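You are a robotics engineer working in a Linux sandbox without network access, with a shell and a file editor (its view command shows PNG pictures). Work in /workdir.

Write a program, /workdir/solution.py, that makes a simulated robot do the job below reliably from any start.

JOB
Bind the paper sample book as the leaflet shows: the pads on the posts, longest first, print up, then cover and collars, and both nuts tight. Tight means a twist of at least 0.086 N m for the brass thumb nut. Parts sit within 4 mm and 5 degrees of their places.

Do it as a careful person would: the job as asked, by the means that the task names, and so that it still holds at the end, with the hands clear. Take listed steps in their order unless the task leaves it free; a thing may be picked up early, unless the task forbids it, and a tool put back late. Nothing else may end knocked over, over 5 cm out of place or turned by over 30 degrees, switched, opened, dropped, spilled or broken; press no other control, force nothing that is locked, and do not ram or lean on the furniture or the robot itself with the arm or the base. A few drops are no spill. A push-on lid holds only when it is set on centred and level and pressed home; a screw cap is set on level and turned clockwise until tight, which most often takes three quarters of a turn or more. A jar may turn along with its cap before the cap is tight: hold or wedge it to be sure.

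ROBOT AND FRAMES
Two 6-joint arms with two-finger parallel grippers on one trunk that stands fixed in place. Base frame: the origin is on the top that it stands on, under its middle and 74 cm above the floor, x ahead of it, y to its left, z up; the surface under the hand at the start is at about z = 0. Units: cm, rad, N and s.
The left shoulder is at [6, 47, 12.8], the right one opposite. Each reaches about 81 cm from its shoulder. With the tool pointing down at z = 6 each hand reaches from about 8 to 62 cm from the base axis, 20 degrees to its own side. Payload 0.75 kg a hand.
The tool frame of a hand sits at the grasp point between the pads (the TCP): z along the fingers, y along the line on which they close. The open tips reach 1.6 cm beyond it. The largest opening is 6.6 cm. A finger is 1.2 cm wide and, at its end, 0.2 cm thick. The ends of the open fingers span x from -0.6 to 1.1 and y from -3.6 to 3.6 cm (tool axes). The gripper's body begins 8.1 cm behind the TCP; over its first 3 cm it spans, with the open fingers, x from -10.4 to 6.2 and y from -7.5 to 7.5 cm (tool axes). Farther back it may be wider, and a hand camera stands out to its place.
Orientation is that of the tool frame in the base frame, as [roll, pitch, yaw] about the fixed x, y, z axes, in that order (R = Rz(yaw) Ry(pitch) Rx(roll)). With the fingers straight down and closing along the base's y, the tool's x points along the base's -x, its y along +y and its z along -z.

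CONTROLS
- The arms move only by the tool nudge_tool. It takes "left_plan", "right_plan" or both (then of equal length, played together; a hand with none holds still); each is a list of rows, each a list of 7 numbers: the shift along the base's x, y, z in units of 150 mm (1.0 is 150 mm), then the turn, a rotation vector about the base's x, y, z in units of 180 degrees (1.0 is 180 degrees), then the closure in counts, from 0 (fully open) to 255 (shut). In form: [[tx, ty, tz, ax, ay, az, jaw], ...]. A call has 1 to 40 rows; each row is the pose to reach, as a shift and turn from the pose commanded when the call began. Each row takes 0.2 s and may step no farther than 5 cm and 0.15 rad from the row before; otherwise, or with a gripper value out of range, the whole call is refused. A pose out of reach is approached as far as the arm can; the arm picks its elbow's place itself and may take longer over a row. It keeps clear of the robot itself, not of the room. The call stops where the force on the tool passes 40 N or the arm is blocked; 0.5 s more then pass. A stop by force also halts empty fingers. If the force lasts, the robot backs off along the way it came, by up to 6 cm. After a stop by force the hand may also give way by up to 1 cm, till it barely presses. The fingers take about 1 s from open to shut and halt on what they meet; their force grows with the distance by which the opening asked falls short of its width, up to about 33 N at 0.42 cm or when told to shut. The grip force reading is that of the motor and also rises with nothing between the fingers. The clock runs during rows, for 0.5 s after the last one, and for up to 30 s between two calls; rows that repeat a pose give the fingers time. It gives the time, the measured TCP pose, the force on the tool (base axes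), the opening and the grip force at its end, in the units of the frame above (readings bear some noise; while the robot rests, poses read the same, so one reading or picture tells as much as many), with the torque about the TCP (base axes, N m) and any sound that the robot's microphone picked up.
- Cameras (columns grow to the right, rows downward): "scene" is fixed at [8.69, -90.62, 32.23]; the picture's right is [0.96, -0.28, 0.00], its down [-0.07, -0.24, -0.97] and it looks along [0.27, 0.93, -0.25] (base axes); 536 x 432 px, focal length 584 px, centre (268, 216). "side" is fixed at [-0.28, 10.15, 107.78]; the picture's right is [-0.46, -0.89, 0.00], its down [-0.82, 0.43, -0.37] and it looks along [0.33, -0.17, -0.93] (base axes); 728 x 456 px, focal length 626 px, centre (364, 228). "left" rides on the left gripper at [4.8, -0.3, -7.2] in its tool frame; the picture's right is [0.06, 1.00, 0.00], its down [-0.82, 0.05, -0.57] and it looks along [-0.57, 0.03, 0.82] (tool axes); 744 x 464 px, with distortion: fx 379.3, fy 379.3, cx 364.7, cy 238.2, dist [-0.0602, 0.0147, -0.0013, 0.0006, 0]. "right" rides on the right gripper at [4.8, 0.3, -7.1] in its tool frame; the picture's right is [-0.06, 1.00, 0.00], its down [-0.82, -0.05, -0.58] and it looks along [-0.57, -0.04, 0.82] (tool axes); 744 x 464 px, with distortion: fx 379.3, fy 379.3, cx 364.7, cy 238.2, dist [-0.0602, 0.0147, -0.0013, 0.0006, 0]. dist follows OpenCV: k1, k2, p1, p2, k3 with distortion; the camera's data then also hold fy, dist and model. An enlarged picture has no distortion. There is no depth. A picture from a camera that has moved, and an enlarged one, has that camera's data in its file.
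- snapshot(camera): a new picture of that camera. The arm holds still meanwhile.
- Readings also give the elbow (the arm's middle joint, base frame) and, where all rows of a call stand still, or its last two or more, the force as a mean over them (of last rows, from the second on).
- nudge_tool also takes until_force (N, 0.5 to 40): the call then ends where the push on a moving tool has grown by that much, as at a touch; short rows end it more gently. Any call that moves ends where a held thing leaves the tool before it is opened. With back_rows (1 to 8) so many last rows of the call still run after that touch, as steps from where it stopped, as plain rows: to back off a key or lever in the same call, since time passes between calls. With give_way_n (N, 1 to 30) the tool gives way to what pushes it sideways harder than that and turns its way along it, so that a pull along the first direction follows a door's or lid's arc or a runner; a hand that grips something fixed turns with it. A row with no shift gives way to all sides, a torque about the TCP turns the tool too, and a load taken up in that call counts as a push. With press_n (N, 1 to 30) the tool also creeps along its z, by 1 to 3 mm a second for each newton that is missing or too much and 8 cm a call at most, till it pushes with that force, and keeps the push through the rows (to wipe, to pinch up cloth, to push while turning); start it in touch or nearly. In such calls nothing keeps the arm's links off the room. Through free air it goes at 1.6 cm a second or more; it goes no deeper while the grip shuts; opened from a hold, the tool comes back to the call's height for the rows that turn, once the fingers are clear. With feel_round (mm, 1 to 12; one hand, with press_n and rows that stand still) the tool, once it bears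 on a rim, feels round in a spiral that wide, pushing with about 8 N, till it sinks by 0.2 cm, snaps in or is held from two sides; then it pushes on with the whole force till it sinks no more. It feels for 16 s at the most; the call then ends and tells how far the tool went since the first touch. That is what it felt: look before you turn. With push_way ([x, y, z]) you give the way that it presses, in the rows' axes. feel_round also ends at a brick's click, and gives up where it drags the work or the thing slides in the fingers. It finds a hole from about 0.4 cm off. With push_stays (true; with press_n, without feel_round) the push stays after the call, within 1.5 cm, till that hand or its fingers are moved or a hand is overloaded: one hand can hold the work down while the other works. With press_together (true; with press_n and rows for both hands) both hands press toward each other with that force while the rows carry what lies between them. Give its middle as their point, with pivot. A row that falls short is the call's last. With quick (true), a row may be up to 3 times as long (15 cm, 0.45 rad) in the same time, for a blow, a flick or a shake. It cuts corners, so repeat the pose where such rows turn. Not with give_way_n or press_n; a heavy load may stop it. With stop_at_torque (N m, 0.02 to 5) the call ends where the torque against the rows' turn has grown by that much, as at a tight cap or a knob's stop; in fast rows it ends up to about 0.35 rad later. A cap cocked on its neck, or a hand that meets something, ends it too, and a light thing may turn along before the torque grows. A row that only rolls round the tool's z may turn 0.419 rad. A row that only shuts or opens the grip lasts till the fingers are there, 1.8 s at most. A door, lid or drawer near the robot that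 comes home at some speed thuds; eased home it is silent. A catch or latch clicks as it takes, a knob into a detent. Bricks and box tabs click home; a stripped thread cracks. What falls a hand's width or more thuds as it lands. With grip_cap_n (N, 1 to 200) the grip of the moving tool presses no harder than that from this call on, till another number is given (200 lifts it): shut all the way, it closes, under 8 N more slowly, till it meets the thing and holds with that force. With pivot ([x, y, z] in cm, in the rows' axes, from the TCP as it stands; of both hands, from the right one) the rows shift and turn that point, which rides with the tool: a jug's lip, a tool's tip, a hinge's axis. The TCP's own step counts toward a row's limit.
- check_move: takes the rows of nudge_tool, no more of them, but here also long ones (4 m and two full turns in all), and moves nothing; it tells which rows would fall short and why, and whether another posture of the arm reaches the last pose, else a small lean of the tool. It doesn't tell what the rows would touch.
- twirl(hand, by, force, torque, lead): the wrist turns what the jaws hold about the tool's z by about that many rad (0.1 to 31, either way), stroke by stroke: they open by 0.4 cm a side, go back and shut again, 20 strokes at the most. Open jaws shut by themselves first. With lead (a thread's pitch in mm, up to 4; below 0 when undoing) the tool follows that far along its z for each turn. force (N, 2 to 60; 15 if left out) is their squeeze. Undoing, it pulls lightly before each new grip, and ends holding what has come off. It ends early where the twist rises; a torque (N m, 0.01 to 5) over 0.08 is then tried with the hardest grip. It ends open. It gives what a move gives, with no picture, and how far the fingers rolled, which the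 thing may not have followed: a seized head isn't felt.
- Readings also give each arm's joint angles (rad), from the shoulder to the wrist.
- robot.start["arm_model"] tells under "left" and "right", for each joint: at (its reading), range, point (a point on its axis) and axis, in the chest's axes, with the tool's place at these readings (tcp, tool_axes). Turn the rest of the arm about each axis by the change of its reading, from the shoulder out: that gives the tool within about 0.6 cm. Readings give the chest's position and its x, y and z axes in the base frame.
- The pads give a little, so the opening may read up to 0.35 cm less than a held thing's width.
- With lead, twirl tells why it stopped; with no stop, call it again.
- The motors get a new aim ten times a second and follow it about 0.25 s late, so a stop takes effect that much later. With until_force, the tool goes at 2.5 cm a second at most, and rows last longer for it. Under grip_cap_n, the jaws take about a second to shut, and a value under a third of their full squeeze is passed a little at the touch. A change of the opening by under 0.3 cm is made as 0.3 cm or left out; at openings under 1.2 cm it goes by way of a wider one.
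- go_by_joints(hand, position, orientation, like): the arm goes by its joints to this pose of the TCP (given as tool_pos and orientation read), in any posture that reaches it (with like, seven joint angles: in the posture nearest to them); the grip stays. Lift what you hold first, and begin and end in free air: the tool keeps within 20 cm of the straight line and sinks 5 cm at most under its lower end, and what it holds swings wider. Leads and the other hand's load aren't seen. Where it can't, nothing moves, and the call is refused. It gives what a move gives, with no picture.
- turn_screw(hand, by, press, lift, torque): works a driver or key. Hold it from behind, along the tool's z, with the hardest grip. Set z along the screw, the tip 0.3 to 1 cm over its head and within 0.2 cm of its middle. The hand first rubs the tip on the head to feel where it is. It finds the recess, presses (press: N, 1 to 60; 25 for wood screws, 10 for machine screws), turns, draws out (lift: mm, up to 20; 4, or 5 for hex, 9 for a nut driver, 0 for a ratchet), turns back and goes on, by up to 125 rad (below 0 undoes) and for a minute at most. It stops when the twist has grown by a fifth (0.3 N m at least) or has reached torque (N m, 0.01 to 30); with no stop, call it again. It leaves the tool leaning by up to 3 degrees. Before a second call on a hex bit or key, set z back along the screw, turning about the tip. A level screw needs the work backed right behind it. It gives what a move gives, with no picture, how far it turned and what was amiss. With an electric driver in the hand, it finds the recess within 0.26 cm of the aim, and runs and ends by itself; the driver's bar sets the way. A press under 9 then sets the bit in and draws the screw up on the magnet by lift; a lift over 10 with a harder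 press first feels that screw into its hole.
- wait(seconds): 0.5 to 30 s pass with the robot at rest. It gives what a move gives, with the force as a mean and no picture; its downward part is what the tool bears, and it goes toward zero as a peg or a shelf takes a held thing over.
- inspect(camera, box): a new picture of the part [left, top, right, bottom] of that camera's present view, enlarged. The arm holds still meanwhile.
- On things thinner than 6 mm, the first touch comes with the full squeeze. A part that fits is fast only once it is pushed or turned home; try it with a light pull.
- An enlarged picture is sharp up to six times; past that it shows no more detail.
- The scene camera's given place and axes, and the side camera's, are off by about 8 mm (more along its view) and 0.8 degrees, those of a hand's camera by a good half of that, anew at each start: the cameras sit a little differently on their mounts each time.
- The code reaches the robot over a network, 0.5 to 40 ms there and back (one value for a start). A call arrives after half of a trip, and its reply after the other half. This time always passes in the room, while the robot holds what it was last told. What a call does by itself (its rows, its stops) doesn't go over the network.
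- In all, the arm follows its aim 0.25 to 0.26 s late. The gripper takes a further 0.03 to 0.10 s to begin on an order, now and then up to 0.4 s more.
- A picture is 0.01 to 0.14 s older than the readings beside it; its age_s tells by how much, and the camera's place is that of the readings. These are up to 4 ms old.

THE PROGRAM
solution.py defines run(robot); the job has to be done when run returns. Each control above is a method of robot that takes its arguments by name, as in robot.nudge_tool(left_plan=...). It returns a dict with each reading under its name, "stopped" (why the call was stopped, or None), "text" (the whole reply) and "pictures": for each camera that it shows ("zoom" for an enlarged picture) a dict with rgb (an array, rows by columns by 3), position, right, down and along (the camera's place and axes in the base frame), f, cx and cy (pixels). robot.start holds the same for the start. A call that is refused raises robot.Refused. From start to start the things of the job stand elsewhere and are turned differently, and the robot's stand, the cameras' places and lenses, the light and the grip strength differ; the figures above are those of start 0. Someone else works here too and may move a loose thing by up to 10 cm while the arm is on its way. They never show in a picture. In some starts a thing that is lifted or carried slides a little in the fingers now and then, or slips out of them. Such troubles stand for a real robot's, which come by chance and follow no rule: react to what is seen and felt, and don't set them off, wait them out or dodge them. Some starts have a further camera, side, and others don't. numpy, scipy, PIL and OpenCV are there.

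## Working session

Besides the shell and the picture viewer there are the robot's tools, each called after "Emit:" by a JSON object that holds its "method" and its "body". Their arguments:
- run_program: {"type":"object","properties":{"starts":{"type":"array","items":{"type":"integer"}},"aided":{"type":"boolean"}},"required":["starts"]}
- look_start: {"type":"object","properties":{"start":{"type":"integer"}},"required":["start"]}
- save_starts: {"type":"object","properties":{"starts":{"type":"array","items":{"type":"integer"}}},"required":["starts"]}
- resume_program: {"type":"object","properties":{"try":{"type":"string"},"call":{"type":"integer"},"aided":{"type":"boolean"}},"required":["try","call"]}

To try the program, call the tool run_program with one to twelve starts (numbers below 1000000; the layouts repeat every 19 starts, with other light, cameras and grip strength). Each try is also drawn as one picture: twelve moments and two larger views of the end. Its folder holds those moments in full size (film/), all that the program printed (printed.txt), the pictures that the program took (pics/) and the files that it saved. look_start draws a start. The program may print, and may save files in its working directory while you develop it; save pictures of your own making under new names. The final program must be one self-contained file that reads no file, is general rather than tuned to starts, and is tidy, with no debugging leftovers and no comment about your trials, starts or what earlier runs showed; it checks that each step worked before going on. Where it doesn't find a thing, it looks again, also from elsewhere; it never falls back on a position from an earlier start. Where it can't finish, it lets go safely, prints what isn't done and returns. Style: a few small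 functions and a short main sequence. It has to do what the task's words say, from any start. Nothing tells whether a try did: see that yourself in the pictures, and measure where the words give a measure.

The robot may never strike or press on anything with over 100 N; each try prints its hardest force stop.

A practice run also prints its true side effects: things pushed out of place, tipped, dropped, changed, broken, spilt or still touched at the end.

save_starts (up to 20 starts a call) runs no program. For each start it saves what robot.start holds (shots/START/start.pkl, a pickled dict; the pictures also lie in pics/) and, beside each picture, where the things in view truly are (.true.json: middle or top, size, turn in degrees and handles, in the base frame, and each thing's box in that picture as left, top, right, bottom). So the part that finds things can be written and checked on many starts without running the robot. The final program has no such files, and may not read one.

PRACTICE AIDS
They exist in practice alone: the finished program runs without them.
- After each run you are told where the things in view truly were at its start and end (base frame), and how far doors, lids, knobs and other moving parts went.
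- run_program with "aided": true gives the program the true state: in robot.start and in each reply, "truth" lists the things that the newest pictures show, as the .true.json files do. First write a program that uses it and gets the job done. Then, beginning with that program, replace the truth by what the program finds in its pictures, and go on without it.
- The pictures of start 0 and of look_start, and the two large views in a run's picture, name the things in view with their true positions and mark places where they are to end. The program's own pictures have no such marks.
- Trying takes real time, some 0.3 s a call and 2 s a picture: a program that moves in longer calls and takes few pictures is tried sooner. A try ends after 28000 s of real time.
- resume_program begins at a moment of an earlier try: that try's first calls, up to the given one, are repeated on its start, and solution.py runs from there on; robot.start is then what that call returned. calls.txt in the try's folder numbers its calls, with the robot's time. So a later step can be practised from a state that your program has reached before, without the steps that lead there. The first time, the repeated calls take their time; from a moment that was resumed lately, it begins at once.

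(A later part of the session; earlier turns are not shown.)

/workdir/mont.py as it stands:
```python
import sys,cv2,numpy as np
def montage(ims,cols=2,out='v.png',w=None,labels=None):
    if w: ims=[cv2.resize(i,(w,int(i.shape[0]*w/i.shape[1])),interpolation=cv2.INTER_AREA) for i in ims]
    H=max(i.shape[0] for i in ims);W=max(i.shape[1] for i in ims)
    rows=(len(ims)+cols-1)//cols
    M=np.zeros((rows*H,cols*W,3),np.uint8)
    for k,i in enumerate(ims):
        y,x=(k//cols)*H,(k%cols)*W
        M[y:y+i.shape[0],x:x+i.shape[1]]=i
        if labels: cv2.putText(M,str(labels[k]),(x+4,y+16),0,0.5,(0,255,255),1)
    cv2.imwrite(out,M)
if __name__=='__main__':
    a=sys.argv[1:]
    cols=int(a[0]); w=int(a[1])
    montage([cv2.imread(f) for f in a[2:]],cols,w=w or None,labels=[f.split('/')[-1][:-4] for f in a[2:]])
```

```bash
cd /workdir; d=$(ls -d runs/* | tail -1); echo $d; ls $d; cat $d/printed.txt | cut -c1-170
```

```text
runs/005_start4
calls.txt
film
film.png
log.pkl
pics
printed.txt
solution.py
go t 3.0 p [25.9, -10.07, 23.69] o [-3.137, 0.004, 3.14] F [-4.4, -7.2, -4.8] M [0.11, -0.07, 0.02] op 6.6 0.0 None
jaw60 t 4.7 p [25.91, -10.02, 23.67] o [-3.131, 0.0, 3.14] F [-3.7, -6.1, -3.3] M [0.07, 0.0, 0.06] op 5.0 0.0 None
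jaw120 t 6.4 p [25.9, -10.02, 23.67] o [-3.131, 0.002, 3.14] F [-1.2, -3.0, -1.2] M [0.01, 0.04, 0.05] op 3.5 0.1 None
jaw200 t 8.1 p [25.9, -10.0, 23.68] o [-3.133, 0.002, 3.141] F [-0.8, -3.9, -0.9] M [-0.01, 0.03, 0.04] op 1.39 0.0 None
jaw255 t 9.8 p [25.9, -9.99, 23.68] o [-3.133, 0.002, 3.141] F [-1.5, -2.7, -1.5] M [-0.01, 0.03, 0.02] op 0.0 20.1 None
jaw0 t 12.1 p [25.91, -9.92, 23.69] o [-3.133, 0.002, 3.141] F [-2.1, -4.0, -1.9] M [0.0, 0.02, 0.02] op 6.54 0.0 None
go [26, -10, 16] 0 0 t 13.6 p [26.01, -9.95, 16.24] o [3.138, 0.004, 3.14] F [0.9, 1.2, 2.1] M [-0.07, 0.02, 0.04] op 6.54 0.0 None
go [30, -10, 14] 0 -20 t 15.2 p [29.93, -10.44, 13.81] o [-3.138, -0.352, 3.138] F [-6.3, -7.1, -2.7] M [0.11, -0.14, -0.05] op 6.54 0.1 None
go [24, -14, 14] 25 0 t 17.1 p [24.17, -13.65, 13.2] o [-3.131, -0.026, -2.712] F [4.6, 7.5, 0.5] M [-0.13, 0.13, 0.02] op 6.54 0.0 None
go [24, -4, 14] -25 0 t 19.6 p [23.99, -4.3, 14.75] o [3.133, 0.035, 2.719] F [-3.1, -10.0, -2.9] M [0.15, -0.02, 0.02] op 6.54 0.1 None
go [33, -10, 11] 0 0 t 21.3 p [32.85, -9.68, 11.54] o [3.133, -0.003, 3.14] F [1.2, 1.8, 2.5] M [-0.14, 0.05, 0.04] op 6.54 0.1 None
go [36, -10, 11] 0 -15 t 22.9 p [35.89, -10.34, 10.55] o [-3.129, -0.265, 3.133] F [-7.6, -7.3, -2.2] M [0.12, -0.14, -0.01] op 6.54 0.0 None
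go [30, -10, 11] 0 15 t 24.8 p [30.24, -9.85, 9.7] o [-3.117, 0.237, -3.126] F [4.7, 7.6, -0.7] M [-0.13, 0.1, -0.04] op 6.54 0.0 None
go [36, -10, 11] 0 0 t 26.1 p [35.62, -10.09, 12.23] o [3.121, 0.023, 3.136] F [-6.0, -7.0, -1.9] M [0.12, -0.12, -0.04] op 6.54 0.1 None
step 0 1 t 26.8 p [35.76, -10.09, 12.21] o [3.121, 0.023, 3.136] F [-5.9, -7.3, -2.3] M [0.1, -0.14, -0.04] op 6.54 0.1 None
step 0 1 t 27.5 p [35.88, -10.1, 12.21] o [3.121, 0.023, 3.136] F [-6.0, -8.1, -2.5] M [0.1, -0.12, 0.02] op 6.54 0.0 None
step 0 1 t 28.3 p [36.01, -10.09, 12.22] o [3.121, 0.023, 3.136] F [-6.5, -7.1, -1.7] M [0.12, -0.15, 0.03] op 6.54 0.0 None
step 0 1 t 29.0 p [36.15, -10.1, 12.24] o [3.121, 0.023, 3.136] F [-5.5, -7.0, -1.7] M [0.09, -0.16, 0.01] op 6.54 0.0 None
step 0 -1 t 29.7 p [36.16, -10.09, 12.25] o [3.121, 0.023, 3.136] F [-4.8, -5.9, -1.5] M [0.09, -0.13, 0.02] op 6.54 0.0 None
step 0 -1 t 30.4 p [36.17, -10.09, 12.25] o [3.121, 0.023, 3.136] F [-2.0, -3.3, 0.0] M [-0.01, -0.08, 0.04] op 6.54 0.2 None
step 0 -1 t 31.1 p [36.15, -10.07, 12.25] o [3.121, 0.023, 3.136] F [-0.5, -0.9, 1.9] M [-0.1, 0.02, 0.03] op 6.54 0.1 None
step 0 -1 t 31.8 p [36.07, -10.02, 12.22] o [3.121, 0.023, 3.138] F [1.4, 1.7, 2.2] M [-0.07, -0.03, 0.02] op 6.54 0.1 None
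step 0 -1 t 32.5 p [36.04, -10.0, 12.21] o [3.121, 0.023, 3.138] F [1.4, 2.2, 1.2] M [-0.14, 0.03, 0.02] op 6.54 0.0 None
step 0 -1 t 33.3 p [35.86, -9.99, 12.02] o [3.124, 0.021, 3.138] F [2.5, 2.9, 0.7] M [-0.15, 0.04, 0.03] op 6.54 0.1 None
step 0 -1 t 34.0 p [35.77, -10.07, 11.88] o [3.128, 0.017, 3.138] F [3.6, 5.3, 1.8] M [-0.14, 0.05, 0.02] op 6.54 0.0 None
step 0 1 t 34.7 p [35.76, -10.08, 11.86] o [3.128, 0.017, 3.138] F [1.5, 2.0, 1.7] M [-0.11, 0.06, 0.04] op 6.54 0.1 None
step 0 1 t 35.4 p [35.76, -10.07, 11.86] o [3.128, 0.017, 3.138] F [-1.7, -2.1, -0.3] M [-0.03, 0.01, 0.0] op 6.54 0.1 None
step 0 1 t 36.1 p [35.77, -10.07, 11.87] o [3.128, 0.017, 3.138] F [-2.5, -2.6, -0.9] M [-0.06, -0.01, -0.02] op 6.54 0.0 None
step 0 1 t 36.8 p [35.86, -10.1, 11.87] o [3.126, 0.017, 3.136] F [-2.3, -2.9, -0.3] M [-0.01, -0.02, -0.05] op 6.54 0.1 None
step 0 1 t 37.6 p [35.93, -10.15, 11.91] o [3.126, 0.019, 3.137] F [-5.6, -6.2, -3.1] M [0.06, -0.08, -0.01] op 6.54 0.1 None
step 1 1 t 38.3 p [35.99, -10.09, 11.99] o [3.124, 0.019, 3.137] F [-5.0, -6.3, -2.5] M [0.1, -0.12, -0.02] op 6.54 0.2 None
step 1 1 t 39.0 p [36.08, -9.97, 12.25] o [3.121, 0.023, 3.136] F [-5.3, -6.0, -1.7] M [0.14, -0.15, 0.0] op 6.54 0.1 None
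step 1 1 t 39.7 p [36.11, -9.92, 12.27] o [3.121, 0.023, 3.136] F [-6.0, -7.9, -2.4] M [0.08, -0.13, 0.03] op 6.54 0.2 None
step 1 1 t 40.4 p [36.08, -9.84, 12.27] o [3.121, 0.023, 3.138] F [-6.1, -7.0, -1.6] M [0.12, -0.11, 0.01] op 6.54 0.0 None
step 1 -1 t 41.1 p [36.1, -9.83, 12.19] o [3.122, 0.021, 3.138] F [-4.4, -4.6, -0.8] M [-0.01, -0.07, -0.01] op 6.54 0.1 None
step 1 -1 t 41.9 p [36.1, -9.82, 12.19] o [3.12, 0.021, 3.138] F [-1.6, -2.9, -0.2] M [0.05, -0.06, 0.01] op 6.54 0.0 None
step 1 -1 t 42.6 p [36.11, -9.83, 12.18] o [3.122, 0.021, 3.138] F [0.9, 2.1, 2.0] M [-0.12, 0.09, 0.0] op 6.54 0.0 None
step 1 -1 t 43.3 p [36.08, -9.9, 12.07] o [3.122, 0.021, 3.137] F [3.1, 4.1, 2.7] M [-0.16, 0.07, 0.01] op 6.54 0.0 None
step 1 -1 t 44.0 p [36.08, -9.94, 11.97] o [3.124, 0.019, 3.136] F [2.2, 3.9, 1.9] M [-0.18, 0.12, 0.0] op 6.54 0.0 None
step 1 -1 t 44.7 p [36.11, -10.14, 11.82] o [3.126, 0.018, 3.136] F [3.2, 3.9, 2.3] M [-0.12, 0.08, -0.01] op 6.54 0.0 None
step 1 -1 t 45.4 p [36.12, -10.19, 11.74] o [3.128, 0.016, 3.136] F [3.2, 4.5, 1.5] M [-0.1, 0.06, 0.0] op 6.54 0.1 None
step 1 1 t 46.1 p [36.11, -10.2, 11.73] o [3.128, 0.016, 3.136] F [0.2, 0.7, -0.3] M [0.03, -0.02, -0.01] op 6.54 0.0 None
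step 1 1 t 46.8 p [36.11, -10.2, 11.74] o [3.128, 0.016, 3.136] F [-0.3, -0.7, -0.3] M [0.01, -0.05, 0.01] op 6.54 0.0 None
step 1 1 t 47.6 p [36.11, -10.19, 11.74] o [3.128, 0.016, 3.136] F [-1.4, -2.5, -1.8] M [0.07, -0.12, 0.02] op 6.54 0.0 None
step 1 1 t 48.3 p [36.11, -10.16, 11.76] o [3.128, 0.016, 3.136] F [-5.1, -5.3, -3.5] M [0.11, -0.1, 0.02] op 6.54 0.1 None
step 1 1 t 49.0 p [36.2, -10.05, 12.05] o [3.124, 0.019, 3.136] F [-5.1, -6.8, -2.8] M [0.13, -0.12, 0.05] op 6.54 0.0 None
step 2 1 t 49.7 p [36.14, -9.99, 12.05] o [3.124, 0.019, 3.138] F [-3.5, -4.5, -1.6] M [0.09, -0.13, 0.03] op 6.54 0.1 None
step 2 1 t 50.4 p [36.11, -10.02, 12.07] o [3.126, 0.017, 3.138] F [-5.7, -7.2, -2.7] M [0.12, -0.14, 0.0] op 6.54 0.2 None
step 2 1 t 51.1 p [36.09, -10.04, 12.08] o [3.127, 0.016, 3.138] F [-4.0, -5.1, -2.8] M [0.12, -0.14, 0.05] op 6.54 0.0 None
step 2 1 t 51.8 p [36.09, -10.06, 12.09] o [3.129, 0.016, 3.138] F [-3.7, -4.7, -2.9] M [0.08, -0.11, 0.05] op 6.54 0.0 None
step 2 -1 t 52.5 p [36.1, -10.05, 12.11] o [3.129, 0.016, 3.138] F [-3.9, -5.0, -0.5] M [-0.02, 0.04, 0.02] op 6.54 0.0 None
step 2 -1 t 53.2 p [36.1, -10.03, 12.12] o [3.128, 0.016, 3.138] F [-2.3, -5.1, 0.1] M [-0.11, 0.08, -0.02] op 6.54 0.2 None
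step 2 -1 t 54.0 p [36.13, -9.99, 12.12] o [3.126, 0.017, 3.138] F [-2.3, -3.9, -0.5] M [-0.1, 0.1, 0.0] op 6.54 0.1 None
step 2 -1 t 54.7 p [36.16, -9.93, 12.14] o [3.124, 0.019, 3.138] F [-1.1, -1.3, 0.5] M [-0.14, 0.1, 0.0] op 6.54 0.1 None
step 2 -1 t 55.4 p [36.18, -9.9, 12.13] o [3.122, 0.021, 3.138] F [-1.3, -0.9, 0.4] M [-0.15, 0.1, 0.02] op 6.54 0.1 None
step 2 -1 t 56.1 p [36.2, -9.88, 12.1] o [3.121, 0.021, 3.138] F [-1.2, -2.0, 1.1] M [-0.14, 0.09, 0.02] op 6.54 0.0 None
step 2 -1 t 56.8 p [36.23, -9.81, 12.09] o [3.119, 0.025, 3.138] F [1.1, 1.3, 2.8] M [-0.08, 0.09, 0.01] op 6.54 0.1 None
step 2 1 t 57.5 p [36.23, -9.81, 12.07] o [3.119, 0.023, 3.138] F [0.2, -0.1, 2.7] M [-0.07, 0.01, 0.01] op 6.54 0.1 None
step 2 1 t 58.3 p [36.22, -9.81, 12.06] o [3.119, 0.023, 3.138] F [0.3, -0.4, 0.8] M [0.0, -0.05, 0.03] op 6.54 0.0 None
step 2 1 t 59.0 p [36.21, -9.82, 12.05] o [3.119, 0.023, 3.138] F [-1.4, -1.1, 0.3] M [0.13, -0.09, 0.04] op 6.54 0.1 None
step 2 1 t 59.7 p [36.18, -9.85, 12.04] o [3.121, 0.021, 3.138] F [-1.5, -2.3, -0.3] M [0.13, -0.15, 0.04] op 6.54 0.1 None
step 2 1 t 60.4 p [36.15, -9.89, 12.04] o [3.122, 0.021, 3.138] F [0.0, -2.1, -0.1] M [0.13, -0.08, 0.0] op 6.54 0.1 None
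wait t 61.9 p [36.15, -9.89, 12.04] o [3.122, 0.019, 3.138] F [-1.1, -1.8, -0.4] M [0.11, -0.12, 0.0] op 6.54 0.0 None
wait t 63.4 p [36.15, -9.89, 12.04] o [3.122, 0.019, 3.138] F [-0.6, -1.2, -0.3] M [0.1, -0.09, -0.02] op 6.54 0.1 None
wait t 64.9 p [36.15, -9.89, 12.04] o [3.122, 0.019, 3.138] F [-0.9, 0.1, 0.3] M [0.09, -0.11, 0.02] op 6.54 0.0 None
wait t 66.4 p [36.15, -9.89, 12.04] o [3.122, 0.019, 3.138] F [-0.9, 0.0, -0.4] M [0.06, -0.11, 0.01] op 6.54 0.0 None
```

```bash
cd /workdir; ls runs/005_start4/pics | grep png | head -40 | tr '\n' ' '; python3 mont.py 2 0 runs/005_start4/pics/{002,004,006,008,010}_right.png runs/005_start4/pics/015_zoom.png; cp v.png v1.png;  python3 mont.py 2 0 runs/005_start4/pics/{017_right,020_right,026_right,027_zoom,035_right,036_zoom}.png
```

```text
000_left.png 000_right.png 000_scene.png 000_side.png 002_right.png 004_right.png 007_right.png 009_right.png 011_right.png 014_right.png 016_right.png 017_zoom.png 019_right.png 020_zoom.png 022_right.png 023_zoom.png 026_right.png 027_zoom.png 029_right.png 030_zoom.png 032_right.png 033_zoom.png 036_right.png 037_zoom.png 039_right.png 040_zoom.png 042_right.png 044_right.png 046_right.png 048_right.png 050_right.png 053_right.png 055_right.png 057_right.png 059_right.png 061_right.png 063_right.png 065_right.png 068_right.png 070_right.png [ WARN:0@0.024] global loadsave.cpp:275 findDecoder imread_('runs/005_start4/pics/006_right.png'): can't open/read file: check file path/integrity
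[ WARN:0@0.024] global loadsave.cpp:275 findDecoder imread_('runs/005_start4/pics/008_right.png'): can't open/read file: check file path/integrity
[ WARN:0@0.024] global loadsave.cpp:275 findDecoder imread_('runs/005_start4/pics/010_right.png'): can't open/read file: check file path/integrity
[ WARN:0@0.024] global loadsave.cpp:275 findDecoder imread_('runs/005_start4/pics/015_zoom.png'): can't open/read file: check file path/integrity
Traceback (most recent call last):
  File "/workdir/mont.py", line 15, in <module>
    montage([cv2.imread(f) for f in a[2:]],cols,w=w or None,labels=[f.split('/')[-1][:-4] for f in a[2:]])
    ~~~~~~~^^^^^^^^^^^^^^^^^^^^^^^^^^^^^^^^^^^^^^^^^^^^^^^^^^^^^^^^^^^^^^^^^^^^^^^^^^^^^^^^^^^^^^^^^^^^^^^
  File "/workdir/mont.py", line 4, in montage
    H=max(i.shape[0] for i in ims);W=max(i.shape[1] for i in ims)
  File "/workdir/mont.py", line 4, in <genexpr>
    H=max(i.shape[0] for i in ims);W=max(i.shape[1] for i in ims)
          ^^^^^^^
AttributeError: 'NoneType' object has no attribute 'shape'
[ WARN:0@0.005] global loadsave.cpp:275 findDecoder imread_('runs/005_start4/pics/017_right.png'): can't open/read file: check file path/integrity
[ WARN:0@0.005] global loadsave.cpp:275 findDecoder imread_('runs/005_start4/pics/020_right.png'): can't open/read file: check file path/integrity
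[ WARN:0@0.021] global loadsave.cpp:275 findDecoder imread_('runs/005_start4/pics/035_right.png'): can't open/read file: check file path/integrity
[ WARN:0@0.021] global loadsave.cpp:275 findDecoder imread_('runs/005_start4/pics/036_zoom.png'): can't open/read file: check file path/integrity
Traceback (most recent call last):
  File "/workdir/mont.py", line 15, in <module>
    montage([cv2.imread(f) for f in a[2:]],cols,w=w or None,labels=[f.split('/')[-1][:-4] for f in a[2:]])
    ~~~~~~~^^^^^^^^^^^^^^^^^^^^^^^^^^^^^^^^^^^^^^^^^^^^^^^^^^^^^^^^^^^^^^^^^^^^^^^^^^^^^^^^^^^^^^^^^^^^^^^
  File "/workdir/mont.py", line 4, in montage
    H=max(i.shape[0] for i in ims);W=max(i.shape[1] for i in ims)
  File "/workdir/mont.py", line 4, in <genexpr>
    H=max(i.shape[0] for i in ims);W=max(i.shape[1] for i in ims)
          ^^^^^^^
AttributeError: 'NoneType' object has no attribute 'shape'
```

View /workdir/v1.png

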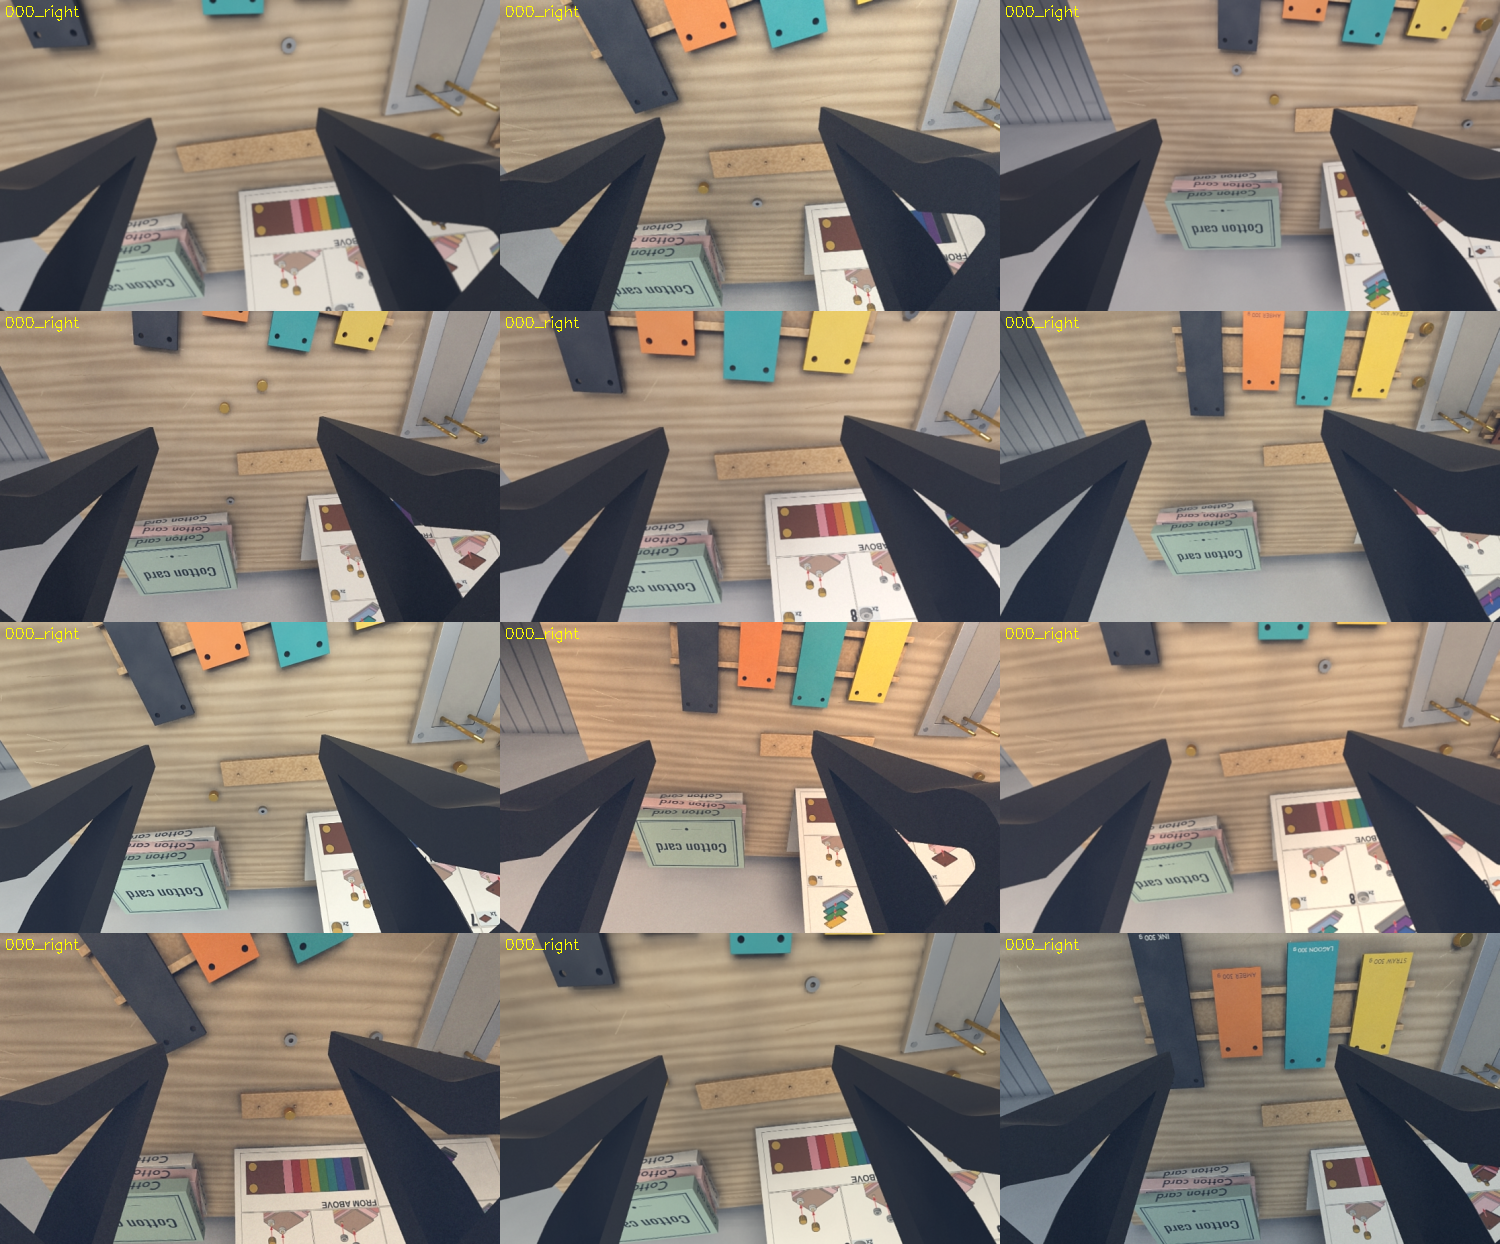

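View /workdir/v.png

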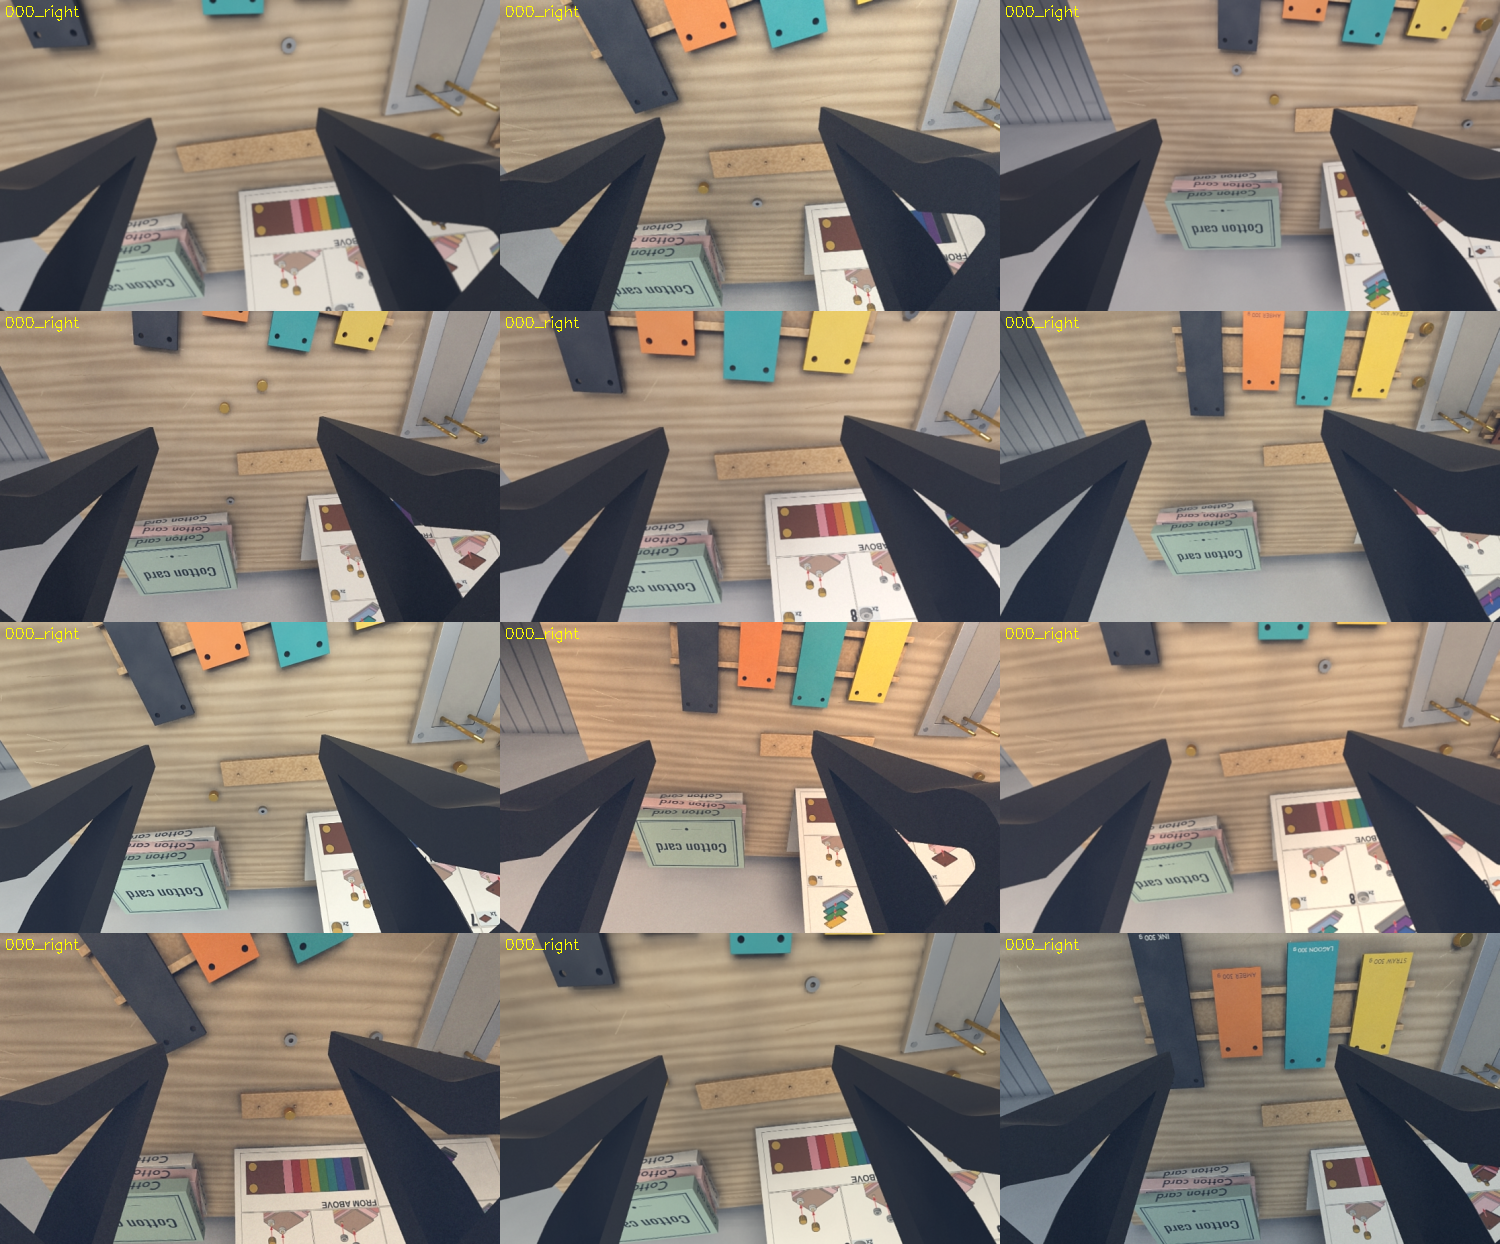

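```bash
cd /workdir; rm -f v.png v1.png; python3 mont.py 2 0 runs/005_start4/pics/{002,004,007,009,011}_right.png runs/005_start4/pics/019_right.png; mv v.png v1.png;  python3 mont.py 2 0 runs/005_start4/pics/{022_right,029_right,030_zoom,033_zoom,039_right,040_zoom}.png
```

```text
(no output)
```

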